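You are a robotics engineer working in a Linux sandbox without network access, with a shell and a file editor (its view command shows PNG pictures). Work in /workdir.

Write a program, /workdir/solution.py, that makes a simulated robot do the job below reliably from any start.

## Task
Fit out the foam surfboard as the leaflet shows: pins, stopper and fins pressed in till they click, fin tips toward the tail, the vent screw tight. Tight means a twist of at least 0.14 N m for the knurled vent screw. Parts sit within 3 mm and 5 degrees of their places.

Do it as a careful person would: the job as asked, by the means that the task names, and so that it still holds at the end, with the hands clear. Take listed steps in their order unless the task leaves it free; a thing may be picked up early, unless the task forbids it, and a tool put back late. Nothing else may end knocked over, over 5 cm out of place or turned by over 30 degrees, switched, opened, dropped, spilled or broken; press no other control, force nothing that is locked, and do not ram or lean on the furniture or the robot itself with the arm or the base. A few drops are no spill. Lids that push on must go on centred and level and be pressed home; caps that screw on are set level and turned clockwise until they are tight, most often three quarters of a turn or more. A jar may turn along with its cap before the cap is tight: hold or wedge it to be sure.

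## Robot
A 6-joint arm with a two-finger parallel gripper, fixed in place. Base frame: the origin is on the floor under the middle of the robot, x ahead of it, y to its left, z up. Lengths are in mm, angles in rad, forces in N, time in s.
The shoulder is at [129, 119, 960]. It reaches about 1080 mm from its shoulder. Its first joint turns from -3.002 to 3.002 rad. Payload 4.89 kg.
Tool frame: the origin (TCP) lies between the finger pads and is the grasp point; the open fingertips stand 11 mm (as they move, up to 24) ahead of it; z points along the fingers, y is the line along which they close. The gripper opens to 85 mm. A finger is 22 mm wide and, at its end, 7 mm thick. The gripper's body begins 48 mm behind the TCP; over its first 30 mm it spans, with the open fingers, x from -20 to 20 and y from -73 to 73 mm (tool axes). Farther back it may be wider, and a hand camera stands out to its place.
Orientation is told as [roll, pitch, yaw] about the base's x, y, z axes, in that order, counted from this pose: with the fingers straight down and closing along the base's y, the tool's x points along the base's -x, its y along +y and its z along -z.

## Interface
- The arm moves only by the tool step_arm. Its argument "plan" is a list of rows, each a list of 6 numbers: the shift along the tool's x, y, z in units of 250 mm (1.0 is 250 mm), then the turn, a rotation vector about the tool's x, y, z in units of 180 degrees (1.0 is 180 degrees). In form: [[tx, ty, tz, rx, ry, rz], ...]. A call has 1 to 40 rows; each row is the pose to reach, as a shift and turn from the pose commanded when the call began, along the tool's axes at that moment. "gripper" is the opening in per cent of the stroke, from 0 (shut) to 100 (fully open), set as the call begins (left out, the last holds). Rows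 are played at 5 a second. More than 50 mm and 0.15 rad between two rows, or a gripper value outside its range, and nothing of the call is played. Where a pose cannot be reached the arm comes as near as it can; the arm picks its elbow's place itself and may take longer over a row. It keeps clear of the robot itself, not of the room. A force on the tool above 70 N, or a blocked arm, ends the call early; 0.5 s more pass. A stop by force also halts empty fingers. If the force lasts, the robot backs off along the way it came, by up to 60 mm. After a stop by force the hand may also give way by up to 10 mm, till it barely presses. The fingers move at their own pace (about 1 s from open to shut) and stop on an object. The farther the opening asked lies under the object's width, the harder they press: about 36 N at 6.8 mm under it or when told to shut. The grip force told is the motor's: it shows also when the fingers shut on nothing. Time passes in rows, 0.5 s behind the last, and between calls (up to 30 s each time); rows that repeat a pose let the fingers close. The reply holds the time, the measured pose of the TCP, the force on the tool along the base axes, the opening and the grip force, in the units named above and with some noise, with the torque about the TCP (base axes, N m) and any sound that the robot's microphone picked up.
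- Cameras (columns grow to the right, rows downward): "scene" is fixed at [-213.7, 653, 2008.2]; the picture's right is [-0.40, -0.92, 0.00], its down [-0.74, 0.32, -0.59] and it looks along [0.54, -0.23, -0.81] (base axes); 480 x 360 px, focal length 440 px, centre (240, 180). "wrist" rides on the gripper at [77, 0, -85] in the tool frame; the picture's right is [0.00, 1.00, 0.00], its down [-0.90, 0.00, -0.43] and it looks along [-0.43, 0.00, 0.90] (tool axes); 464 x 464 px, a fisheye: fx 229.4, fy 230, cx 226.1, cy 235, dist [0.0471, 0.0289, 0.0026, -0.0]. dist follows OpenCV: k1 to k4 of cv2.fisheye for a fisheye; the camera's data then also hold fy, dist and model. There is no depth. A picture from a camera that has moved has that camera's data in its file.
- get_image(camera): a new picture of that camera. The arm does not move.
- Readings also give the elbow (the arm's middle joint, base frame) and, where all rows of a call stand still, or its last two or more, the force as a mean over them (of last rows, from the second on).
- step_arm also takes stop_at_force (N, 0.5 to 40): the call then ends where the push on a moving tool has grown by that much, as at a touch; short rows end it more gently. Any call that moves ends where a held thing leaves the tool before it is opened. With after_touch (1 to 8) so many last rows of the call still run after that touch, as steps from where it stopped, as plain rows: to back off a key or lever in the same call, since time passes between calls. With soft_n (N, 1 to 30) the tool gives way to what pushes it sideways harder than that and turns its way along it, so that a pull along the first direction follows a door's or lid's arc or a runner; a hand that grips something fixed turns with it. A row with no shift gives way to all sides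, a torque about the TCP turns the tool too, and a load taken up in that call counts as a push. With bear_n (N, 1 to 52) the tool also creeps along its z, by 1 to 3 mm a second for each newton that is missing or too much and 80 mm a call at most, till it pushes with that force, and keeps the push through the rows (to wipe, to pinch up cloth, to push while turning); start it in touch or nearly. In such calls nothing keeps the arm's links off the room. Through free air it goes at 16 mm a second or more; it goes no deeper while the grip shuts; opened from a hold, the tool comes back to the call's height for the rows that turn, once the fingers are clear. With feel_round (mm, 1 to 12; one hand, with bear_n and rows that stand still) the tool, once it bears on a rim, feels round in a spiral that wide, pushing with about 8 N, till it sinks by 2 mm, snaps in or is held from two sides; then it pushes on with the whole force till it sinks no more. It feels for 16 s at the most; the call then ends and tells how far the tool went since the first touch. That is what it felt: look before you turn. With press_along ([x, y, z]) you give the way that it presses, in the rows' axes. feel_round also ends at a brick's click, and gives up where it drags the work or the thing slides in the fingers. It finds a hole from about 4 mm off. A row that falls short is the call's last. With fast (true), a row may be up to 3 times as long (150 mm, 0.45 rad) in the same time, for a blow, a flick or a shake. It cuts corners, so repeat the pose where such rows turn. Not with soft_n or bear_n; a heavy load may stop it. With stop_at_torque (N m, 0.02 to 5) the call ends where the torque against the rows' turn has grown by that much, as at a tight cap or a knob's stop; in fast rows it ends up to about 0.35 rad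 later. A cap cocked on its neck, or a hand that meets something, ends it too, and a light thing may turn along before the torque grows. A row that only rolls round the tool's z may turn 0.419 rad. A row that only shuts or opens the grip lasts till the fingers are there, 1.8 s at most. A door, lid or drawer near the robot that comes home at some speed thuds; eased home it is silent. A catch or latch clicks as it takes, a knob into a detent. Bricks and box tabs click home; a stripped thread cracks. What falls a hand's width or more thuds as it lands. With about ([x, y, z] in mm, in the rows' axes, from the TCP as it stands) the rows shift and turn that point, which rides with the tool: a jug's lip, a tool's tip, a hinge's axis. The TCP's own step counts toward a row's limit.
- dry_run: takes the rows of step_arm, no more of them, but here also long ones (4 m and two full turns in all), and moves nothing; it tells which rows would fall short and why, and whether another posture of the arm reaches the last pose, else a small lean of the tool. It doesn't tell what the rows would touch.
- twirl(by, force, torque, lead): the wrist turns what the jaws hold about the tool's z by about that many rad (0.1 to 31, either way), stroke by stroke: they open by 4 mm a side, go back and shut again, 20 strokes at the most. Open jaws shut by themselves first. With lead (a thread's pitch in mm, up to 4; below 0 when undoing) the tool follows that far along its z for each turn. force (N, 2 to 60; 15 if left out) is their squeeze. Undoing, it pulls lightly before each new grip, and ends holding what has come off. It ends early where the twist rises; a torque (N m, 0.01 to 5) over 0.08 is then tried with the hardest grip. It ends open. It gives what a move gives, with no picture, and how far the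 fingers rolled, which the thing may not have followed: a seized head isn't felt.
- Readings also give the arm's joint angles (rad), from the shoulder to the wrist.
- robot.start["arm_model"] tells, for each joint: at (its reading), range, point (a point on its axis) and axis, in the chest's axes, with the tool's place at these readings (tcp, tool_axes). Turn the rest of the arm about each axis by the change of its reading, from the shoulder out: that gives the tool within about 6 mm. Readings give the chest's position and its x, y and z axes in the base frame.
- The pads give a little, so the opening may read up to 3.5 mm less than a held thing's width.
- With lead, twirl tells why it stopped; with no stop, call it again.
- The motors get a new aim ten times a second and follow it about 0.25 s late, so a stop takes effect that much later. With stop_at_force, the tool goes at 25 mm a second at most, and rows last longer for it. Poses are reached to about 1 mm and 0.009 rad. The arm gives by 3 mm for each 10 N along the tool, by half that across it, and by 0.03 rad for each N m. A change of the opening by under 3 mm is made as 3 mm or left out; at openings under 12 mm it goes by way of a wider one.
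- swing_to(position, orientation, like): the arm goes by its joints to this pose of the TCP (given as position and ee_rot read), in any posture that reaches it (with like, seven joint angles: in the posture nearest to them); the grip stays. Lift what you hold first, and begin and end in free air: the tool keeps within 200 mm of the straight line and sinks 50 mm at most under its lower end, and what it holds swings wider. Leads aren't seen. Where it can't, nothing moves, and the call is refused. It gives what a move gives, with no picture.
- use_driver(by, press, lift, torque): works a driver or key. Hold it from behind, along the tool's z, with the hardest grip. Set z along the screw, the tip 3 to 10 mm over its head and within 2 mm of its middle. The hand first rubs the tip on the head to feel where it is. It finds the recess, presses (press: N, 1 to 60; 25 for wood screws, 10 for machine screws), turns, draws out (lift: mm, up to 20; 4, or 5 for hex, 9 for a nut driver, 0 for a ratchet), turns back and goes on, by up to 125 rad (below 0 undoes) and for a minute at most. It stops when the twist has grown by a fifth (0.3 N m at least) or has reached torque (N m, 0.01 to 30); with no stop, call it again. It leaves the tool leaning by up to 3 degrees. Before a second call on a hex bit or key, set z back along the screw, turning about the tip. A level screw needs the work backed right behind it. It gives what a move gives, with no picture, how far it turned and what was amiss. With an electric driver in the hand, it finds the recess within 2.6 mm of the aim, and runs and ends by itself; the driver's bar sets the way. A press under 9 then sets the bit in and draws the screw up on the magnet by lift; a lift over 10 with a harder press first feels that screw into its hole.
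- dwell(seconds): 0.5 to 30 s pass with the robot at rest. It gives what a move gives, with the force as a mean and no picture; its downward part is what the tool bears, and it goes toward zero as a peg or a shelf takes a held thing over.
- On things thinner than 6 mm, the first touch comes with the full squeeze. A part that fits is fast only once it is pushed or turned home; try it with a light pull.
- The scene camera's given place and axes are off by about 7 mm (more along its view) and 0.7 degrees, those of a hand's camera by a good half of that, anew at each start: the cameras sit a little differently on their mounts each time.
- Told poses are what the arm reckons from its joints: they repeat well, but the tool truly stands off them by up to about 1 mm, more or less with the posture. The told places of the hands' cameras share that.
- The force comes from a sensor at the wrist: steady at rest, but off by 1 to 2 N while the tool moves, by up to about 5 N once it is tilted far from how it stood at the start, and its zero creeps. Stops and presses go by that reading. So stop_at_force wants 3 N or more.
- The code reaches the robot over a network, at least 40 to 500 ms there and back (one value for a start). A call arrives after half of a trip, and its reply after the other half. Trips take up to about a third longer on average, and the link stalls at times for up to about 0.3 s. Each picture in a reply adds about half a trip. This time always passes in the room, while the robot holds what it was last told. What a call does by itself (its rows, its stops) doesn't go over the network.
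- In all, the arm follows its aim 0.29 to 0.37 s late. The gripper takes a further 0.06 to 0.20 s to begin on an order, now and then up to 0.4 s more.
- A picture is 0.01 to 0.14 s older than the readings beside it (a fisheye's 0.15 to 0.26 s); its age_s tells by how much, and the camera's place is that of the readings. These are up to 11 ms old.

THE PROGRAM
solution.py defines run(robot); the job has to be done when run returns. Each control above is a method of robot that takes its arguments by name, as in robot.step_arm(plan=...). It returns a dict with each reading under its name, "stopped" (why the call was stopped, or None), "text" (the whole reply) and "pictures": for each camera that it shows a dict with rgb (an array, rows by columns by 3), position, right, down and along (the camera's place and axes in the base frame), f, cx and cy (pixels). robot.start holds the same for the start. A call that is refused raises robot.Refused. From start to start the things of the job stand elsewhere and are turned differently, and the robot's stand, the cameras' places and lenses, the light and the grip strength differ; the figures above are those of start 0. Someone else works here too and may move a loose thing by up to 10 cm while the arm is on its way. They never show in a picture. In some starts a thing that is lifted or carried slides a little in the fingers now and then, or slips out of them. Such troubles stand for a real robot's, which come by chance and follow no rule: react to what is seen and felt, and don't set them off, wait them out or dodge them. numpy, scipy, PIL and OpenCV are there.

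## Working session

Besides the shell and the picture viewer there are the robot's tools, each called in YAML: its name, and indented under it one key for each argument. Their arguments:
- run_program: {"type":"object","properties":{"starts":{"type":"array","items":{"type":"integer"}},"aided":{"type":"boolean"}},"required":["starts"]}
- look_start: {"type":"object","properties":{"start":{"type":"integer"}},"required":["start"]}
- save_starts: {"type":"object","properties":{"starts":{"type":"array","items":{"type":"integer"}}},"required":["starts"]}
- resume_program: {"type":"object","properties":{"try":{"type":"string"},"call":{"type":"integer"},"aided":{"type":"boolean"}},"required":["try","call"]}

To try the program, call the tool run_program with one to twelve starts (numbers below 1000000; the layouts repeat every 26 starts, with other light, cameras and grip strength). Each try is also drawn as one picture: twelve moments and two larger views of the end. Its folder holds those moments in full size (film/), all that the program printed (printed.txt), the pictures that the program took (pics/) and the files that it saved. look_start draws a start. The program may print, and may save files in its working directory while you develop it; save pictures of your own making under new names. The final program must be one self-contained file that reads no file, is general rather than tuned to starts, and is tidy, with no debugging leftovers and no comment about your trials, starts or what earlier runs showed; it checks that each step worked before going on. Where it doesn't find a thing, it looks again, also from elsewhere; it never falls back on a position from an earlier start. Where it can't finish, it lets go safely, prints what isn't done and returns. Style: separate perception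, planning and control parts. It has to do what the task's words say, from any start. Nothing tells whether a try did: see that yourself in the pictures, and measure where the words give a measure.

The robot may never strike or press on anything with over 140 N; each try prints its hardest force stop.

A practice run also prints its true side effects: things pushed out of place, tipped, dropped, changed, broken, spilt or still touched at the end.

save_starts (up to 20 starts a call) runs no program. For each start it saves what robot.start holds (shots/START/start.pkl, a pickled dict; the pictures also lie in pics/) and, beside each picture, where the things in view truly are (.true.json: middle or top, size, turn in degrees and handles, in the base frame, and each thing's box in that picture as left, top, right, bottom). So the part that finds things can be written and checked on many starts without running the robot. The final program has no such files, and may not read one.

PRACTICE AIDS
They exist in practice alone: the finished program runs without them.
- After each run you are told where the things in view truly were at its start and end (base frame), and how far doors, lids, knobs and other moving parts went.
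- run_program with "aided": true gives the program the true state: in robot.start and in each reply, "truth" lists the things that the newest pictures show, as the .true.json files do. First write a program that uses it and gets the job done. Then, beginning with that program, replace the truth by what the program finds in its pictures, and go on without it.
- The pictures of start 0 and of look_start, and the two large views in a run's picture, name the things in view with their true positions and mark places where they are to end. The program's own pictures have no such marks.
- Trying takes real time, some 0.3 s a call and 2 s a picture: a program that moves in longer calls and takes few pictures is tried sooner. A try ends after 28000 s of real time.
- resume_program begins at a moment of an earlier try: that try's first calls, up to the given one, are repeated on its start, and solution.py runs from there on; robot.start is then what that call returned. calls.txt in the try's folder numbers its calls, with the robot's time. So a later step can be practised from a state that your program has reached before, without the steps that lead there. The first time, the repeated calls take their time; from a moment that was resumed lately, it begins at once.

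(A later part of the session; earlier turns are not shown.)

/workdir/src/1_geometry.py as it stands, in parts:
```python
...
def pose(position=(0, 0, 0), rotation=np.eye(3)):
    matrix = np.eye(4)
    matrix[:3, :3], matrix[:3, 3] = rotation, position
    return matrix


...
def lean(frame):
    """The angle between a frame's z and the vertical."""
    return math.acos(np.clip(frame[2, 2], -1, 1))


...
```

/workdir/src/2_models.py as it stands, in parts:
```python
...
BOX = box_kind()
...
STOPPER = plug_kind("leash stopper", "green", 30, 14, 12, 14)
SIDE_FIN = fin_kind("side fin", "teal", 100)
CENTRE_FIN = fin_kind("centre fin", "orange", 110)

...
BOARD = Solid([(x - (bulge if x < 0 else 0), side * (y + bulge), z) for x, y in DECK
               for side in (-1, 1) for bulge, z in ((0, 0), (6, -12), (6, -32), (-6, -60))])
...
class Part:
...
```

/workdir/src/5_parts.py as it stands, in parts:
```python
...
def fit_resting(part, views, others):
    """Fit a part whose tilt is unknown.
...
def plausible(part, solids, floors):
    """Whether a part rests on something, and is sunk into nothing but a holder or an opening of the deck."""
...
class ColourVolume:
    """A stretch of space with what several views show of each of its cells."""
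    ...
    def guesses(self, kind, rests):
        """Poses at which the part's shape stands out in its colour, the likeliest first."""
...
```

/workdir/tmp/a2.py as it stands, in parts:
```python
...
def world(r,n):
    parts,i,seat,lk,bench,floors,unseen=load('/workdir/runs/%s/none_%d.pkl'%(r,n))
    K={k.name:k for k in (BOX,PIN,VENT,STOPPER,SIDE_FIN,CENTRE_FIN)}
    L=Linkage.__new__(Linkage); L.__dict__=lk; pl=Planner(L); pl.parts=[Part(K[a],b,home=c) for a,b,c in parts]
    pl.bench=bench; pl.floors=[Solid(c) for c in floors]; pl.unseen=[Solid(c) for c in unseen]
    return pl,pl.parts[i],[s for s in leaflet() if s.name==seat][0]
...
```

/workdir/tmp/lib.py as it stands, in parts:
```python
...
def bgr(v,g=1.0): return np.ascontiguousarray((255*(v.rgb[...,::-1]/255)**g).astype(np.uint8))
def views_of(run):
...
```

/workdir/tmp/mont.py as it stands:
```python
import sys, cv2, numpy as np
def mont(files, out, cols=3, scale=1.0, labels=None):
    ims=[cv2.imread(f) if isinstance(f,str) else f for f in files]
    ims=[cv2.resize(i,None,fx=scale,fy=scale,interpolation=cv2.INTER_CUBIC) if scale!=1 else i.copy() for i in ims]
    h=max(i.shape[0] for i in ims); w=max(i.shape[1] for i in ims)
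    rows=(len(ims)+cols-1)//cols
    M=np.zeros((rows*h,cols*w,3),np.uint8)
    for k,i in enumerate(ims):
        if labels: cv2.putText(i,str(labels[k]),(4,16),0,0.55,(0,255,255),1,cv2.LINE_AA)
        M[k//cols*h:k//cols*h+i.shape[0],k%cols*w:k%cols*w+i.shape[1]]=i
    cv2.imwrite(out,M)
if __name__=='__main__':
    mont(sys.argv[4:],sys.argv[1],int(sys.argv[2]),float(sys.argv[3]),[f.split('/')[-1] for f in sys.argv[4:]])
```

```bash
cd /workdir && for s in 0 4 14 17; do echo "== $s"; awk '/> fill right fin$/{f=1} f' runs/028_start$s/log.txt | grep -v "^look\|^> scan\|^= take" | grep -v "^ #" | sed 's/true-est/t-e/; s/side fin/sf/; s/centre fin/cf/' | awk '/^= examine/{last=$0; next} {if(last){print last; last=""} print}' | cut -c1-135; done
```

```text
== 0
> fill right fin
> move fit tilt [0.0, 0.0] yaw-0 -> [0.0, 0.0] yaw-0 at [120.0, -122.0, 8.0] w7  0s
= examine q0.87 sf [139.4, 259.8, -68.4] h-0.3 lean0.0 t-e ([1.5, 1.2, 0.5], 0)
> move fit tilt [0.0, 0.0] yaw-0 -> [0.0, 0.0] yaw-0 at [120.0, -122.0, 8.0] w7  0s
DROP at [126.  -3. 100.]
= examine q0.96 sf [140.4, -31.9, 4.8] h-9.7 lean79.5 t-e ([-5.8, -40.5, -34.7], 80)
> move stick tilt [35.0, -18.0] yaw67 -> [-41.0, -12.0] yaw85 at [120.0, -122.0, 8.0] w71  0s
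= examine q0.96 sf [140.2, -31.8, 4.9] h-9.6 lean79.4 t-e ([-5.6, -40.6, -34.9], 80)
> move stick tilt [34.0, -18.0] yaw67 -> [-41.0, -12.0] yaw85 at [120.0, -122.0, 8.0] w71  0s
!! take Lost('the fingers did not close on the sf')
= examine q0.95 sf [155.8, -29.0, 3.5] h-11.3 lean85.2 t-e ([-7.1, -40.8, -38.5], 86)
> move stick tilt [17.0, -10.0] yaw64 -> [-66.0, -7.0] yaw81 at [120.0, -122.0, 8.0] w71  0s
= examine q0.96 sf [155.6, -29.1, 3.3] h-11.3 lean85.3 t-e ([-6.9, -40.7, -38.2], 86)
> move lay tilt [-1.0, -2.0] yaw56 -> [-3.0, -3.0] yaw-37 at [148.0, -139.0, 12.0] w57  0s
!! take Lost('the part slipped out of the fingers')
= examine q0.96 sf [154.0, -24.2, 3.3] h-13.9 lean86.1 t-e ([-8.3, -40.5, -39.3], 87)
> move lay tilt [-1.0, -1.0] yaw54 -> [-2.0, -3.0] yaw-37 at [148.0, -139.0, 12.0] w57  0s
= examine q0.96 sf [154.0, -24.1, 3.5] h-13.8 lean86.1 t-e ([-8.2, -40.6, -39.4], 87)
> move lay tilt [-1.0, -1.0] yaw54 -> [-2.0, -3.0] yaw-37 at [148.0, 105.0, 12.0] w57  0s
!! take Lost('the fingers did not close on the sf')
= examine q0.96 sf [178.4, -31.8, 2.6] h-20.9 lean90.0 t-e ([-33.5, -31.4, -42.6], 91)
> move lay tilt [-0.0, -0.0] yaw54 -> [0.0, 0.0] yaw-29 at [148.0, -139.0, 12.0] w71  0s
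= examine q0.96 sf [178.4, -31.6, 2.8] h-20.9 lean90.0 t-e ([-33.4, -31.5, -42.8], 91)
> move lay tilt [0.0, 0.0] yaw55 -> [0.0, 0.0] yaw-29 at [148.0, -139.0, 12.0] w71  0s
> move stick tilt [-18.0, -34.0] yaw-29 -> [-52.0, -10.0] yaw83 at [120.0, -122.0, 8.0] w71  0s
= examine q0.93 sf [149.8, -141.1, 11.1] h-106.1 lean90.0 t-e ([-31.7, 31.6, -43.0], 91)
> move stick tilt [-21.0, -33.0] yaw-31 -> [-52.0, -10.0] yaw83 at [120.0, -122.0, 8.0] w71  0s
= check_hold firm q0.02 [0.0, -0.0, 0.1] [0.1, 0.0, 0.0] | loose q0.02 [0.2, 0.4, -0.8] [0.6, 0.1, 0.3] | true-prior ([-3.1, -54.8, -12
= touch_down [0.0, 0.0, 0.0] depth -0.0 true ([-5.4, -56.4, -6.0], 20)
= check_hold firm q0.02 [0.0, -0.0, 0.1] [0.1, 0.0, 0.0] | loose q0.03 [0.0, 0.3, -0.1] [0.6, 0.1, 0.2] | true-prior ([-6.9, -56.1, -6.
= touch_down [-1.5, 0.0, 0.0] depth -0.8 true ([-8.3, -56.5, -6.7], 19)
= check_hold firm q0.02 [0.0, -0.0, 0.0] [0.0, 0.0, 0.1] | loose q0.02 [0.0, 0.2, -0.1] [0.4, 0.1, 0.1] | true-prior ([-7.3, -56.1, -6.
= touch_down [0.0, -1.5, 0.0] depth -0.1 true ([-8.3, -55.8, -6.1], 19)
= check_hold firm q0.02 [0.1, -0.1, 0.1] [0.1, 0.0, 0.1] | loose q0.03 [-0.0, 0.2, 0.1] [0.5, 0.0, 0.1] | true-prior ([-8.1, -56.2, -6.
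= touch_down [0.0, 1.5, 0.0] depth -0.5 true ([-8.2, -56.2, -6.4], 19)
= check_hold firm q0.02 [0.0, -0.0, -0.0] [-0.0, 0.0, 0.0] | loose q0.02 [-0.2, 0.0, 0.9] [0.2, -0.1, 0.0] | true-prior ([-8.8, -56.6, 
= touch_down [1.5, 0.0, 0.0] depth -0.3 true ([-8.0, -56.2, -6.3], 19)
= check_hold firm q0.02 [0.0, -0.0, 0.0] [0.0, 0.0, 0.0] | loose q0.02 [-0.0, 0.0, 0.2] [0.1, 0.0, 0.0] | true-prior ([-8.1, -56.7, -6.
= touch_down [-1.5, -1.5, 0.0] depth -0.1 true ([-8.5, -56.2, -6.1], 18)
= check_hold firm q0.02 [0.1, -0.0, 0.0] [0.0, 0.0, 0.1] | loose q0.02 [0.4, 0.3, -1.7] [0.5, 0.2, 0.2] | true-prior ([-8.8, -55.6, -6.
= touch_down [-1.5, 1.5, 0.0] depth -0.5 true ([-8.1, -56.3, -6.5], 18)
= check_hold firm q0.02 [0.0, -0.0, 0.0] [0.0, 0.0, 0.0] | loose q0.03 [0.2, 0.2, -1.2] [0.3, 0.1, 0.2] | true-prior ([-8.6, -55.8, -6.
= touch_down [1.5, -1.5, 0.0] depth -0.0 true ([-8.6, -56.0, -6.0], 19)
= check_hold firm q0.03 [0.0, -0.0, 0.0] [0.0, 0.0, 0.0] | loose q0.02 [0.1, 0.1, -0.5] [0.2, 0.1, 0.1] | true-prior ([-7.9, -56.9, -6.
= touch_down [1.5, 1.5, 0.0] depth -0.4 true ([-8.2, -56.1, -6.4], 19)
= check_hold firm q0.02 [0.0, -0.0, 0.1] [0.0, 0.0, 0.0] | loose q0.03 [-0.2, 0.0, -0.0] [0.1, 0.2, 0.1] | true-prior ([-8.5, -56.3, -6
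= touch_down [-3.0, 0.0, 0.0] depth -0.3 true ([-8.2, -55.8, -6.3], 19)
= check_hold firm q0.02 [0.0, -0.0, -0.0] [-0.0, -0.0, 0.0] | loose q0.02 [0.2, -0.1, -0.6] [-0.1, 0.0, 0.0] | true-prior ([-8.4, -57.0
= touch_down [0.0, -3.0, 0.0] depth 0.1 true ([-8.8, -56.0, -6.8], 19)
= check_hold firm q0.03 [0.0, -0.0, -0.0] [-0.0, 0.0, 0.0] | loose q0.03 [-0.0, -0.1, 0.2] [-0.2, -0.0, -0.1] | true-prior ([-8.5, -56.
= touch_down [0.0, 3.0, 0.0] depth -0.5 true ([-8.2, -56.3, -6.4], 19)
= check_hold firm q0.02 [0.0, -0.0, -0.0] [-0.0, -0.0, 0.0] | loose q0.03 [0.3, -0.1, -1.0] [-0.1, 0.1, -0.0] | true-prior ([-8.1, -56.
= touch_down [3.0, 0.0, 0.0] depth 0.0 true ([-9.1, -56.7, -6.0], 19)
= check_hold firm q0.03 [0.0, -0.0, 0.0] [0.0, 0.0, 0.0] | loose q0.03 [0.0, 0.0, -0.0] [0.0, 0.0, 0.0] | true-prior ([-9.0, -56.0, -6.
= touch_down [-3.0, -1.5, 0.0] depth 0.2 true ([-8.2, -56.4, -6.8], 19)
= check_hold firm q0.02 [0.0, -0.0, -0.0] [-0.0, -0.0, -0.0] | loose q0.02 [0.1, -0.1, -0.4] [-0.1, 0.0, 0.0] | true-prior ([-8.9, -56.
= touch_down [-3.0, 1.5, 0.0] depth -0.0 true ([-9.3, -55.8, -6.0], 20)
= check_hold firm q0.02 [0.0, 0.0, -0.0] [-0.0, -0.0, -0.0] | loose q0.02 [0.3, 0.0, -1.1] [0.1, 0.1, 0.1] | true-prior ([-8.5, -56.0, 
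= touch_down [-1.5, -3.0, 0.0] depth 0.4 true ([-9.0, -55.8, -6.6], 18)
= check_hold firm q0.02 [0.0, -0.0, 0.0] [0.0, -0.0, -0.0] | loose q0.02 [0.1, 0.1, -0.2] [0.2, 0.0, 0.1] | true-prior ([-9.4, -56.4, -
= touch_down [-1.5, 3.0, 0.0] depth -0.5 true ([-8.8, -56.0, -6.4], 19)
= check_hold firm q0.02 [-0.0, -0.0, -0.0] [-0.0, -0.0, -0.0] | loose q0.03 [0.4, -0.1, -1.6] [-0.1, 0.1, 0.0] | true-prior ([-8.5, -56
= touch_down [1.5, -3.0, 0.0] depth 0.5 true ([-8.9, -56.0, -6.5], 19)
= check_hold firm q0.03 [0.0, -0.0, 0.0] [0.0, 0.0, 0.0] | loose q0.02 [0.1, 0.1, -0.5] [0.2, 0.1, 0.1] | true-prior ([-9.3, -56.7, -6.
= touch_down [1.5, 3.0, 0.0] depth -0.2 true ([-9.2, -55.8, -6.2], 20)
= check_hold firm q0.02 [-0.0, 0.0, -0.0] [-0.0, 0.0, 0.0] | loose q0.03 [-0.3, -0.2, -0.3] [-0.3, 0.4, -0.0] | true-prior ([-8.0, -56.
= touch_down [3.0, -1.5, 0.0] depth 0.0 true ([-9.0, -56.6, -5.9], 19)
= check_hold firm q0.02 [0.0, -0.0, 0.1] [0.0, 0.0, 0.0] | loose q0.03 [0.1, 0.2, -0.7] [0.3, 0.1, 0.1] | true-prior ([-9.0, -56.3, -5.
= touch_down [3.0, 1.5, 0.0] depth -0.1 true ([-8.8, -56.6, -6.1], 19)
= check_hold firm q0.02 [0.0, -0.0, -0.0] [-0.0, -0.0, -0.0] | loose q0.02 [0.0, -0.1, 0.0] [-0.1, -0.0, -0.0] | true-prior ([-8.6, -56
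> move fit tilt [-0.0, -0.0] yaw0 -> [0.0, 0.0] yaw-0 at [120.0, -122.0, 8.0] w7  0s
!! examine Lost('the sf is not where it was')
= examine q0.87 sf [65.3, -276.0, -47.0] h-168.7 lean65.6 t-e ([-16.4, 39.5, -22.9], 66)
> move stick tilt [-29.0, -7.0] yaw94 -> [-34.0, -13.0] yaw-94 at [120.0, -122.0, 8.0] w71  0s
= examine q0.87 sf [65.3, -276.0, -46.8] h-168.7 lean65.5 t-e ([-16.4, 39.6, -23.1], 66)
> move stick tilt [-29.0, -7.0] yaw94 -> [-34.0, -13.0] yaw-94 at [120.0, -122.0, 8.0] w71  0s
= check_hold firm q0.93 [-0.1, -0.9, -1.7] [-0.5, -0.1, -0.0] | loose q0.97 [0.2, -1.6, -2.4] [-2.2, 0.3, -0.4] | true-prior ([0.9, -1.
= touch_down [0.0, 0.0, 0.0] depth 9.3 true ([0.5, -1.6, -0.7], 2)
> move fit tilt [0.0, 0.0] yaw0 -> [0.0, 0.0] yaw-0 at [120.0, -122.0, 8.0] w7  0s
= examine q0.98 sf [119.9, -122.0, 8.5] h-0.6 lean2.0 t-e ([0.1, -0.3, 0.5], 2)
> move fit tilt [1.0, -2.0] yaw-1 -> [0.0, 0.0] yaw-0 at [120.0, -122.0, 8.0] w7  0s
= sits_right q0.98 [0.1, -0.0, -0.7] [-0.1, -0.0, -0.8] true ([1.4, 1.0, 0.0], 0)
> fill left fin
= examine q0.92 sf [139.5, 320.1, -69.0] h-0.1 lean0.0 t-e ([1.4, 0.3, 1.1], 0)
> move fit tilt [-0.0, 0.0] yaw-0 -> [0.0, 0.0] yaw-0 at [120.0, 122.0, 8.0] w7  0s
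DROP at [123. 147. 102.]
= examine q0.94 sf [131.7, 120.0, -1.5] h-5.5 lean1.1 t-e ([0.8, 0.1, 0.6], 1)
!! fill Unfinished('the sf lies where the fingers cannot take it')
FAILED the sf lies where the fingers cannot take it
> fill cf
= examine q0.95 cf [139.5, 380.1, -68.4] h-0.2 lean0.0 t-e ([0.7, 0.5, 0.4], 0)
> move fit tilt [-0.0, 0.0] yaw-0 -> [0.0, 0.0] yaw-0 at [0.0, 0.0, 8.0] w7  0s
DROP at [  1. 145. 101.]
= examine q0.96 cf [9.1, 130.1, 2.4] h-6.9 lean90.0 t-e ([-25.4, -43.8, -47.3], 91)
> move lay tilt [-0.0, -0.0] yaw67 -> [0.0, 0.0] yaw-30 at [28.0, -17.0, 12.0] w71  0s
= examine q0.92 cf [29.6, -20.0, 11.1] h-106.8 lean90.0 t-e ([-35.7, 33.2, -48.1], 91)
> move stick tilt [-22.0, -32.0] yaw-33 -> [-52.0, -11.0] yaw82 at [0.0, 0.0, 8.0] w71  0s
= check_hold firm q0.79 [-0.0, -2.3, -0.5] [-0.5, 0.5, 0.8] | loose q0.87 [-0.7, -3.0, -1.8] [-0.4, 0.8, 0.6] | true-prior ([0.8, -3.2,
= touch_down [0.0, 0.0, 0.0] depth -2.7 true ([0.1, -1.6, -3.6], 1)
= check_hold firm q0.76 [-0.3, 0.0, -0.6] [0.5, 0.2, 0.2] | loose q0.86 [1.1, 0.4, -2.0] [1.9, -1.3, 0.1] | true-prior ([0.5, -1.8, -3.
= touch_down [-1.5, 0.0, 0.0] depth -0.7 true ([-0.3, -0.9, -0.7], 1)
= check_hold firm q0.93 [-0.7, -1.1, -0.3] [-0.4, 0.1, -0.2] | loose q0.94 [-1.0, -1.2, -0.3] [-0.5, 0.3, -0.3] | true-prior ([0.0, -0.
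= touch_down [0.0, -1.5, 0.0] depth -0.6 true ([0.4, -0.6, -0.6], 0)
= check_hold firm q0.92 [-0.3, -0.2, -0.2] [-0.0, 0.0, -0.1] | loose q0.92 [-0.4, -0.2, -0.3] [0.0, 0.0, -0.2] | true-prior ([0.6, -0.1
= touch_down [0.0, 1.5, 0.0] depth 8.1 true ([1.5, 0.1, -0.8], 1)
= examine q0.98 cf [-0.1, -0.1, 8.7] h-0.7 lean1.9 t-e ([-0.2, 2.2, 0.3], 2)
> move fit tilt [-1.0, -2.0] yaw-1 -> [0.0, 0.0] yaw-0 at [0.0, 0.0, 8.0] w7  0s
= sits_right q0.99 [-0.1, -0.1, -0.4] [-0.0, 0.0, -0.5] true ([1.1, 0.7, 0.0], 0)
== 4
> fill right fin
> move fit tilt [0.0, 0.0] yaw-0 -> [0.0, 0.0] yaw-0 at [120.0, -122.0, 8.0] w7  0s
= examine q0.84 sf [139.8, 259.3, -68.2] h-0.5 lean0.0 t-e ([0.5, 0.3, 0.3], 0)
> move fit tilt [0.0, 0.0] yaw-1 -> [0.0, 0.0] yaw-0 at [120.0, -122.0, 8.0] w7  0s
DROP at [125. -27. 110.]
= examine q0.94 sf [130.6, -58.8, 2.3] h-6.0 lean90.0 t-e ([-25.1, -40.3, -42.2], 91)
> move lay tilt [-0.0, -0.0] yaw61 -> [0.0, 0.0] yaw-37 at [148.0, -139.0, 12.0] w57  0s
= examine q0.94 sf [130.6, -58.5, 2.6] h-6.1 lean90.0 t-e ([-25.1, -40.6, -42.5], 91)
> move lay tilt [-0.0, -0.0] yaw61 -> [0.0, 0.0] yaw-37 at [148.0, -139.0, 12.0] w57  0s
> move stick tilt [-19.0, -34.0] yaw-29 -> [-51.0, -10.0] yaw83 at [120.0, -122.0, 8.0] w71  0s
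= examine q0.93 sf [147.3, -138.7, 2.9] h-103.2 lean90.0 t-e ([-36.8, 28.5, -42.8], 91)
> move lay tilt [-0.0, 0.0] yaw-28 -> [0.0, 0.0] yaw-29 at [148.0, -139.0, 12.0] w71  0s
> move stick tilt [-19.0, -34.0] yaw-29 -> [-52.0, -10.0] yaw83 at [120.0, -122.0, 8.0] w71  0s
= examine q0.94 sf [150.1, -140.9, 3.1] h-106.4 lean90.0 t-e ([-34.0, 31.5, -43.0], 91)
!! fill Unfinished('the sf lies where the fingers cannot take it')
FAILED the sf lies where the fingers cannot take it
> fill left fin
= examine q0.90 sf [140.1, 320.0, -68.6] h-0.0 lean0.0 t-e ([0.2, -0.4, 0.7], 0)
> move fit tilt [-0.0, 0.0] yaw-0 -> [0.0, 0.0] yaw-0 at [120.0, 122.0, 8.0] w7  0s
DROP at [122. 147. 102.]
= examine q0.96 sf [126.7, 140.1, 10.4] h4.7 lean90.0 t-e ([-10.8, -32.2, -42.3], 90)
> move stick tilt [36.0, -16.0] yaw71 -> [-53.0, -16.0] yaw79 at [120.0, 122.0, 8.0] w57  0s
= examine q0.93 sf [137.6, 150.4, 10.3] h-8.1 lean90.0 t-e ([-15.2, -29.6, -42.2], 90)
> move lay tilt [-1.0, -2.0] yaw57 -> [1.0, 1.0] yaw-37 at [148.0, -139.0, 12.0] w57  0s
!! take Lost('the fingers did not close on the sf')
= examine q0.92 sf [131.8, 155.7, 10.6] h-5.1 lean90.0 t-e ([-12.8, -30.8, -42.5], 90)
> move lay tilt [-1.0, -2.0] yaw68 -> [0.0, 0.0] yaw-29 at [148.0, -139.0, 12.0] w71  0s
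!! take Lost('the fingers did not close on the sf')
= examine q0.91 sf [112.4, 163.3, 10.3] h-0.2 lean90.0 t-e ([-8.5, -31.7, -42.2], 89)
!! fill Unfinished('the sf lies where the fingers cannot take it')
FAILED the sf lies where the fingers cannot take it
> fill cf
= examine q0.97 cf [140.1, 379.9, -68.3] h-0.1 lean0.0 t-e ([0.2, -0.4, 0.4], 0)
> move fit tilt [-0.0, 0.0] yaw-0 -> [0.0, 0.0] yaw-0 at [0.0, 0.0, 8.0] w7  0s
DROP at [ 41. 111. 109.]
= examine q0.88 cf [34.8, 92.5, 10.8] h-28.7 lean90.0 t-e ([-29.8, -24.2, -48.7], 89)
> move lay tilt [-7.0, -4.0] yaw28 -> [2.0, 3.0] yaw-39 at [148.0, -139.0, 12.0] w58  0s
= examine q0.80 cf [146.5, -138.8, 9.8] h-103.5 lean90.0 t-e ([-37.7, 30.7, -48.7], 93)
> move stick tilt [-21.0, -33.0] yaw-31 -> [-52.0, -11.0] yaw82 at [0.0, 0.0, 8.0] w71  0s
= examine q0.90 cf [145.4, -156.1, 10.7] h-101.1 lean93.2 t-e ([-41.6, 27.8, -50.6], 93)
> move lay tilt [0.0, -0.0] yaw-27 -> [2.0, 3.0] yaw-30 at [148.0, -139.0, 12.0] w71  0s
= examine q0.85 cf [150.1, -142.1, 9.8] h-104.5 lean90.0 t-e ([-36.8, 31.7, -48.7], 92)
> move stick tilt [-22.0, -32.0] yaw-32 -> [-52.0, -11.0] yaw82 at [0.0, 0.0, 8.0] w71  0s
= check_hold firm q0.76 [2.3, -3.4, 0.1] [-1.7, -0.0, -0.6] | loose q0.90 [1.5, -4.4, -1.2] [-1.7, 0.3, -1.1] | true-prior ([1.9, -5.3,
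= touch_down [0.0, 0.0, 0.0] depth 1.6 true ([0.2, -1.8, -2.3], 2)
= examine q0.98 cf [0.1, -0.2, 8.9] h-0.7 lean1.9 t-e ([-0.7, -1.4, 0.2], 2)
> move fit tilt [1.0, -2.0] yaw-1 -> [0.0, 0.0] yaw-0 at [0.0, 0.0, 8.0] w7  0s
= sits_right q0.98 [-0.0, -0.1, -0.3] [-0.1, 0.1, -0.3] true ([0.4, -0.4, 0.1], 0)
== 14
> fill right fin
> move fit tilt [0.0, 0.0] yaw0 -> [0.0, 0.0] yaw-0 at [120.0, -122.0, 8.0] w7  0s
= examine q0.87 sf [140.0, 259.5, -68.5] h-0.3 lean0.0 t-e ([1.2, 0.1, 0.9], 0)
> move fit tilt [0.0, -0.0] yaw-0 -> [0.0, 0.0] yaw-0 at [120.0, -122.0, 8.0] w7  0s
DROP at [ 121. -100.  109.]
= examine q0.96 sf [122.1, -121.6, 16.1] h-0.2 lean10.8 t-e ([-6.6, 0.7, -1.7], 11)
> move fit tilt [-2.0, -11.0] yaw-0 -> [0.0, 0.0] yaw-0 at [120.0, -122.0, 8.0] w7  0s
= examine q0.96 sf [122.1, -121.7, 15.9] h-0.2 lean10.8 t-e ([-6.7, 0.8, -1.5], 11)
> move fit tilt [-2.0, -11.0] yaw-0 -> [0.0, 0.0] yaw-0 at [120.0, -122.0, 8.0] w7  0s
= touch_down [0.0, 0.0, 0.0] depth 8.3 true ([0.8, -0.4, 0.7], 1)
= sits_right q0.97 [0.1, 0.0, -0.2] [-0.0, -0.1, -0.1] true ([1.1, -1.7, 0.4], 0)
> fill left fin
= examine q0.95 sf [140.1, 319.9, -68.5] h-0.0 lean0.0 t-e ([1.1, -0.9, 0.9], 0)
> move fit tilt [-0.0, -0.0] yaw-0 -> [0.0, 0.0] yaw-0 at [120.0, 122.0, 8.0] w7  0s
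DROP at [128. 196. 101.]
= examine q0.95 sf [64.8, 231.3, -65.6] h-81.8 lean90.0 t-e ([31.1, 10.6, -42.0], 90)
> move lay tilt [-1.0, -0.0] yaw31 -> [0.0, -0.0] yaw37 at [92.0, 105.0, 12.0] w57  0s
= examine q0.95 sf [92.0, 104.4, 10.8] h-74.9 lean90.0 t-e ([33.7, 28.6, -42.4], 91)
> move stick tilt [-15.0, 25.0] yaw30 -> [61.0, -9.0] yaw99 at [120.0, 122.0, 8.0] w71  0s
= examine q0.92 sf [106.8, 58.1, 4.7] h-31.6 lean83.3 t-e ([24.0, 34.9, -37.3], 84)
> move lay tilt [-0.0, -1.0] yaw72 -> [-3.0, 6.0] yaw29 at [92.0, 105.0, 12.0] w71  0s
!! take Lost('the fingers did not close on the sf')
= examine q0.92 sf [98.3, 59.7, 4.9] h-34.2 lean83.6 t-e ([26.2, 34.0, -37.5], 84)
> move lay tilt [-0.0, -1.0] yaw69 -> [-3.0, 6.0] yaw29 at [92.0, 105.0, 12.0] w71  0s
!! take Lost('the fingers did not close on the sf')
= examine q0.92 sf [77.7, 67.6, 5.5] h-44.7 lean83.8 t-e ([34.3, 30.8, -37.1], 85)
!! fill Unfinished('the sf lies where the fingers cannot take it')
FAILED the sf lies where the fingers cannot take it
> fill cf
= examine q0.96 cf [140.0, 379.9, -68.2] h0.0 lean0.0 t-e ([1.2, -1.6, 0.6], 0)
> move fit tilt [-0.0, -0.0] yaw0 -> [0.0, 0.0] yaw-0 at [0.0, 0.0, 8.0] w7  0s
DROP at [ 42. 111. 109.]
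= examine q0.96 cf [12.2, 64.4, 6.1] h-38.6 lean85.6 t-e ([-28.2, -29.8, -44.7], 86)
> move lay tilt [-4.0, -3.0] yaw32 -> [-2.0, -3.0] yaw-30 at [28.0, -17.0, 12.0] w71  0s
= examine q0.95 cf [27.5, -18.8, 11.3] h-105.3 lean90.0 t-e ([-37.5, 30.3, -48.0], 91)
> move stick tilt [-21.0, -33.0] yaw-32 -> [-52.0, -11.0] yaw82 at [0.0, 0.0, 8.0] w71  0s
= check_hold firm q0.88 [0.2, -1.8, -0.9] [-0.1, 0.4, 1.0] | loose q0.91 [0.3, -2.1, -1.9] [0.2, -0.0, 0.9] | true-prior ([1.3, -4.2, -
= touch_down [0.0, 0.0, 0.0] depth 1.2 true ([2.1, -1.4, -0.5], 1)
= examine q0.98 cf [-0.1, 0.4, 9.4] h0.0 lean2.0 t-e ([-0.3, -1.0, 0.0], 2)
> move fit tilt [-1.0, -2.0] yaw0 -> [0.0, 0.0] yaw-0 at [0.0, 0.0, 8.0] w7  0s
= sits_right q0.98 [0.0, -0.0, 0.3] [-0.0, -0.1, -0.0] true ([1.0, -0.6, 0.4], 0)
== 17
> fill right fin
> move fit tilt [0.0, 0.0] yaw-0 -> [0.0, 0.0] yaw-0 at [120.0, -122.0, 8.0] w7  0s
= examine q0.86 sf [140.0, 259.7, -68.7] h-0.4 lean0.0 t-e ([0.7, 0.7, 0.5], 0)
> move fit tilt [0.0, -0.0] yaw-0 -> [0.0, 0.0] yaw-0 at [120.0, -122.0, 8.0] w7  0s
DROP at [124. -50. 109.]
= examine q0.95 sf [129.9, -77.4, 6.2] h0.5 lean81.5 t-e ([-1.3, -38.3, -37.3], 82)
> move lay tilt [-1.0, -5.0] yaw74 -> [-4.0, -7.0] yaw-29 at [148.0, 105.0, 12.0] w71  0s
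= examine q0.95 sf [129.9, -77.3, 6.4] h0.4 lean81.5 t-e ([-1.3, -38.4, -37.6], 82)
> move lay tilt [-1.0, -5.0] yaw73 -> [-4.0, -7.0] yaw-29 at [148.0, 105.0, 12.0] w71  0s
!! take Lost('the fingers did not close on the sf')
= examine q0.94 sf [140.1, 320.3, -68.6] h-0.1 lean0.0 t-e ([0.5, 0.0, 0.5], 0)
> move fit tilt [-0.0, -0.0] yaw-0 -> [0.0, 0.0] yaw-0 at [120.0, -122.0, 8.0] w7  0s
= touch_down [0.0, 0.0, 0.0] depth -5.5 true ([0.7, -0.0, -0.7], 0)
= touch_down [0.0, 0.0, 0.0] depth -0.7 true ([1.1, -0.0, 5.2], 2)
= touch_down [0.0, 1.3, 0.0] depth -0.3 true ([1.7, 0.3, 5.6], 5)
= touch_down [-0.0, -1.3, -0.0] depth -0.0 true ([2.0, -0.0, 5.8], 6)
= touch_down [0.0, 2.6, 0.0] depth 0.2 true ([2.3, 0.2, 6.1], 7)
= touch_down [-0.0, -2.6, -0.0] depth 1.0 true ([1.9, 0.1, 6.9], 9)
> move fit tilt [0.0, -0.0] yaw-0 -> [0.0, 0.0] yaw-0 at [120.0, -122.0, 8.0] w7  0s
!! examine Lost('the sf is not where it was')
= examine q0.95 sf [76.4, -270.2, -41.5] h-60.3 lean104.1 t-e ([7.5, 33.6, -56.7], 104)
!! fill Unfinished('the sf lies where the fingers cannot take it')
FAILED the sf lies where the fingers cannot take it
> fill left fin
!! fill IndexError('list index out of range')
```

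```bash
cd /workdir/tmp && cat > a3.py <<'E'
from a2 import *
pl,p,seat=world('028_start4',40); V=views_of('028_start0'); views=V[28:32]; x,y=-33,312; S=[BOARD]
vol=ColourVolume(views,np.array([x-190,y-170,-100]),(x+150,y+170,60),4,S,pl.floors)
for g in vol.guesses(BOX,BOX.rests)[:21]:
    f=fit_resting(Part(BOX,g),views,S)
    print(g[:3,3].round(),'%.0f'%np.degrees(lean(g)),'->',f.pose[:3,3].round(1),'lean %.0f q%.2f d%.1f'%(np.degrees(lean(f.pose)),f.quality,f.doubt),plausible(Part(BOX,f.pose),S,pl.floors))
E
python3 a3.py
```

```text
[-208.  218.  -96.] 180 -> [-206.5  217.3  -93.4] lean 179 q0.02 d3.8 False
[-174.  234.   56.] 0 -> [-170.   251.9   76.4] lean 0 q0.38 d0.6 False
[-188.  213.  -96.] 180 -> [-182.   222.3  -88.9] lean 175 q0.07 d0.6 False
[-195.  234.   56.] 0 -> [-193.2  240.8   69.1] lean 4 q0.08 d0.4 False
[-206.  218.  -96.] 180 -> [-206.6  223.6  -94.1] lean 178 q0.02 d1.9 False
[-174.  274.   56.] 0 -> [-171.4  289.   106.5] lean 0 q0.44 d0.4 False
[-172.  230.   56.] 0 -> [-169.6  248.4   67.3] lean 0 q0.38 d0.4 False
[-195.  234.   56.] 0 -> [-193.   241.    69.3] lean 4 q0.07 d0.4 False
[-174.  298.   56.] 0 -> [-171.5  303.4  108.1] lean 0 q0.42 d0.6 False
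[-166.  214.  -96.] 180 -> [-162.4  226.8  -86.6] lean 180 q0.40 d0.9 True
[-182.  294.   56.] 0 -> [-170.6  297.4   89.7] lean 0 q0.39 d0.7 False
[-215.  218.   43.] 70 -> [-211.4  219.3   40.5] lean 70 q0.02 d0.9 False
[-199.  254.   56.] 0 -> [-188.3  260.2   64. ] lean 2 q0.05 d0.6 False
[-208.  266.  -96.] 180 -> [-204.   282.5  -96. ] lean 177 q0.03 d1.2 False
[-191.  234.  -96.] 180 -> [-183.8  237.7  -85. ] lean 172 q0.06 d0.8 False
[-174.  338.   56.] 0 -> [-171.7  325.4  112.1] lean 0 q0.41 d0.6 False
[-166.  238.  -96.] 180 -> [-162.4  245.7  -86.2] lean 180 q0.40 d0.9 True
[-181.  358.   56.] 0 -> [-171.5  348.8  108.4] lean 0 q0.41 d0.6 False
[-199.  278.   56.] 0 -> [-194.7  285.9   63.2] lean 4 q0.06 d0.5 False
[-27. 315. -92.] 180 -> [-34.1 310.9 -67.8] lean 180 q1.00 d0.2 False
[-31. 305. -92.] 180 -> [-34.1 310.9 -67.8] lean 180 q1.00 d0.2 False
```

```bash
cd /workdir; for s in 0 4 14 17; do echo "== $s"; awk '/> fill right fin$/{f=1} f' runs/028_start$s/log.txt | awk '/^> move/{m=$3" "$5 $6" "$(NF-1)} /gripper.: 0.0/&&m!~/^fit/{split($0,a," p "); split(a[2],b," T "); split($0,w," w "); print m, b[1], substr(w[2],1,5); g=1; next} g&&/^ #/{split($0,w," w "); print "      then", substr(w[2],1,50); g=0}' | paste - - | sed 's/  */ /g' | cut -c1-150; done
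```

```text
== 0
stick [34.0,-18.0] w71 [124.6 -69.8 25.4] F [-2.0, 0.4, 8.7] 60.8 	 then 73.6 mean force: [-1.05, 0.48, 4.1]
lay [-1.0,-2.0] w57 [127. -81.2 35. ] F [0.5, -1.5, 2.3] 0.0 m	 then 12.7 mean force: [0.5, -1.52, 2.87]
lay [-1.0,-1.0] w57 [125.3 -67.2 29.2] F [-9.9, 0.5, 20.0] 32.4 	 then 45.6 mean force: [-1.11, -0.67, 2.79]
lay [0.0,0.0] w71 [157.3 -66. 16.5] F [1.7, -2.7, 6.1] 69.9 	 then 69.9 
stick [-21.0,-33.0] w71 [ 109.5 -117.9 20.8] F [-2.0, 0.6, 9.3] 66.8 	 then 24.1 
stick [-29.0,-7.0] w71 [ 57.9 -236.3 -19.8] F [0.7, -1.5, 4.1] 68.0 	 then 68.0 
lay [-0.0,-0.0] w71 [-5.4 88. 16.7] F [-3.8, -1.0, 9.3] 69.2 	 then 69.2 
stick [-22.0,-32.0] w71 [-14.5 4.7 21.1] F [-1.5, -0.1, 10.1] 67.2 	 then 66.8 
== 4
lay [-0.0,-0.0] w57 [ 105.7 -113.9 19.5] F [-1.1, 0.3, 1.6] 58.4 	 then 58.4 
lay [-0.0,0.0] w71 [ 111.2 -121.4 16.4] F [-1.6, 0.8, 4.4] 70.8 	 then 70.8 
stick [36.0,-16.0] w57 [108.1 79.8 23.3] F [0.2, -0.8, 1.0] 56.8 	 then 17.2 stopped in row 5: the held thing left the too
lay [-1.0,-2.0] w57 [109. 97.8 36.9] F [-2.7, -0.2, 17.8] 0.0 m	 then 12.8 mean force: [-0.85, 0.29, -0.85]
lay [-1.0,-2.0] w71 [120.4 116.5 35.3] F [7.3, -1.1, 22.1] 43.2 	 then 56.8 mean force: [-0.01, 0.79, 0.78]
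lay [-7.0,-4.0] w58 [-19. 56.1 23.5] F [-0.9, 0.6, 1.0] 59.2 	 then 59.2 
stick [-21.0,-33.0] w71 [ 106. -117.5 22.8] F [-0.1, 3.0, 2.1] 66.4 	 then 11.6 stopped in row 6: the held thing left the too
lay [0.0,-0.0] w71 [ 105.2 -138.3 19.7] F [-0.2, 1.7, 6.0] 70.0 	 then 68.8 
stick [-22.0,-32.0] w71 [ 109.3 -120.4 22.6] F [-3.2, 2.8, 1.7] 67.2 	 then 66.4 
== 14
lay [-1.0,-0.0] w57 [118.4 258.6 -47.7] F [0.5, 0.6, 2.5] 58.5 	 then 58.5 
stick [-15.0,25.0] w71 [132.4 125.6 23.5] F [2.3, 2.2, 11.3] 66.1 	 then 25.8 
lay [-0.0,-1.0] w71 [123.1 95.3 36.2] F [1.6, -2.5, 26.3] 27.0 	 then 40.3 mean force: [1.26, -0.03, 0.18]
lay [-0.0,-1.0] w71 [114.9 96.7 37.1] F [0.0, -0.3, 21.3] 0.0 m	 then 12.9 mean force: [0.95, -0.13, 1.61]
lay [-4.0,-3.0] w71 [-23. 37. 20.4] F [-1.0, -3.5, 8.0] 71.4 	 then 71.4 
stick [-21.0,-33.0] w71 [-17. 4.1 20.8] F [-0.5, -0.4, 6.6] 67.3 	 then 67.3 
== 17
lay [-1.0,-5.0] w71 [ 120.9 -117.5 38. ] F [2.0, -1.0, 26.1] 0.0 m	 then 12.8 mean force: [-1.11, -0.09, 2.61]
```

```bash
cd /workdir && awk '/> fill right fin$/{f=1} f' runs/028_start17/log.txt | grep -B7 -m1 "take Lost" | cut -c1-230;  awk '/> fill left fin$/{f=1} f' runs/028_start4/log.txt | grep -B6 -m2 "take Lost" | cut -c1-230; cd tmp; cat > a4.py <<'E'
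from lib import *
ims=[]
for r,k in (('028_start17',0),('028_start4',0),('028_start4',1)):
    V=views_of(r); lines=open('/workdir/runs/%s/log.txt'%r).read().split('\n'); last=None; got=[]; on=False
    for l in lines:
        if l.startswith('> fill right fin') and 'box' not in l: on=True
        if l.startswith('look'): last=int(l.split()[1])
        if on and 'did not close' in l: got.append(last)
    ims.append(bgr(V[got[k]],0.8))
mont(ims,'m1.png',3,1.0)
E
python3 a4.py
```

```text
 #425 step_arm 2  t 540.2 p [ 118.1 -116.2   46.9] F [-1.1, -0.1, 0.7] T [0.01, -0.17, 0.0] w 83.2 
look 86 take < g < advance < fill
 #428 step_arm 4 {'stop_at_force': 6} t 543.0 p [ 118.1 -115.9   35.3] F [-1.3, -0.6, 0.8] T [0.08, -0.19, 0.01] w 83.2 
 #429 step_arm 3 {'stop_at_force': 6} t 544.3 p [ 118.6 -116.5   27.3] F [-1.2, -0.4, 0.7] T [0.05, -0.19, 0.0] w 83.2 
 #430 step_arm 2 {'stop_at_force': 3} t 545.6 p [ 118.9 -116.5   23.5] F [-1.1, -0.4, 1.7] T [0.05, -0.16, -0.02] w 83.2 stopped in row 2: the force on the tool changed by as much as was asked; 
 #431 step_arm 1  t 546.5 p [ 118.8 -116.4   25.5] F [-1.4, -0.5, 0.6] T [0.07, -0.2, -0.01] w 83.2 
 #432 step_arm 1 {'gripper': 0.0} t 549.0 p [ 120.9 -117.5   38. ] F [2.0, -1.0, 26.1] T [0.12, -0.33, -0.01] w 0.0 mean force: [-1.22, 0.37, 19.18]
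!! take Lost('the fingers did not close on the side fin')
look 269 take < g < advance < fill
 #1448 step_arm 3 {'stop_at_force': 6} t 1853.2 p [108.3  97.4  36.5] F [-0.8, 0.7, -1.2] T [-0.1, -0.1, 0.02] w 70.4 
 #1449 step_arm 3 {'stop_at_force': 6} t 1854.6 p [108.3  97.4  28.7] F [-0.8, 0.4, -1.0] T [-0.06, -0.09, 0.02] w 70.4 
 #1450 step_arm 2 {'stop_at_force': 3} t 1855.8 p [108.3  97.3  25.3] F [-0.6, 0.3, -0.5] T [-0.01, -0.11, 0.01] w 70.4 stopped in row 2: the force on the tool changed by as much as was asked; 
 #1451 step_arm 1  t 1856.9 p [108.2  97.4  27.3] F [-0.4, 0.4, -1.5] T [-0.06, -0.03, 0.02] w 70.4 
 #1452 step_arm 1 {'gripper': 0.0} t 1860.3 p [109.   97.8  36.9] F [-2.7, -0.2, 17.8] T [0.09, -0.23, 0.01] w 0.0 mean force: [-1.48, -0.2, 12.38]
!! take Lost('the fingers did not close on the side fin')
--
look 278 take < g < advance < fill
 #1484 step_arm 2 {'stop_at_force': 6} t 1904.8 p [118.8 117.4  33.5] F [-0.9, 0.8, -1.0] T [-0.12, -0.11, 0.01] w 83.6 
 #1485 step_arm 2 {'stop_at_force': 6} t 1906.0 p [117.6 116.8  26. ] F [-0.7, 0.5, -1.5] T [-0.06, -0.09, 0.02] w 83.6 
 #1486 step_arm 2 {'stop_at_force': 3} t 1907.4 p [117.4 116.7  20.9] F [-0.6, 0.4, -0.1] T [-0.03, -0.08, 0.01] w 83.6 stopped in row 2: the force on the tool changed by as much as was asked; 
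 #1487 step_arm 1  t 1908.4 p [117.6 116.9  22.8] F [-0.9, 0.6, -1.6] T [-0.08, -0.11, 0.02] w 83.6 
 #1488 step_arm 1 {'gripper': 0.0} t 1911.8 p [120.4 116.5  35.3] F [7.3, -1.1, 22.1] T [0.46, 0.68, -0.1] w 43.2 mean force: [3.15, -0.39, 13.62]
!! take Lost('the fingers did not close on the side fin')
```

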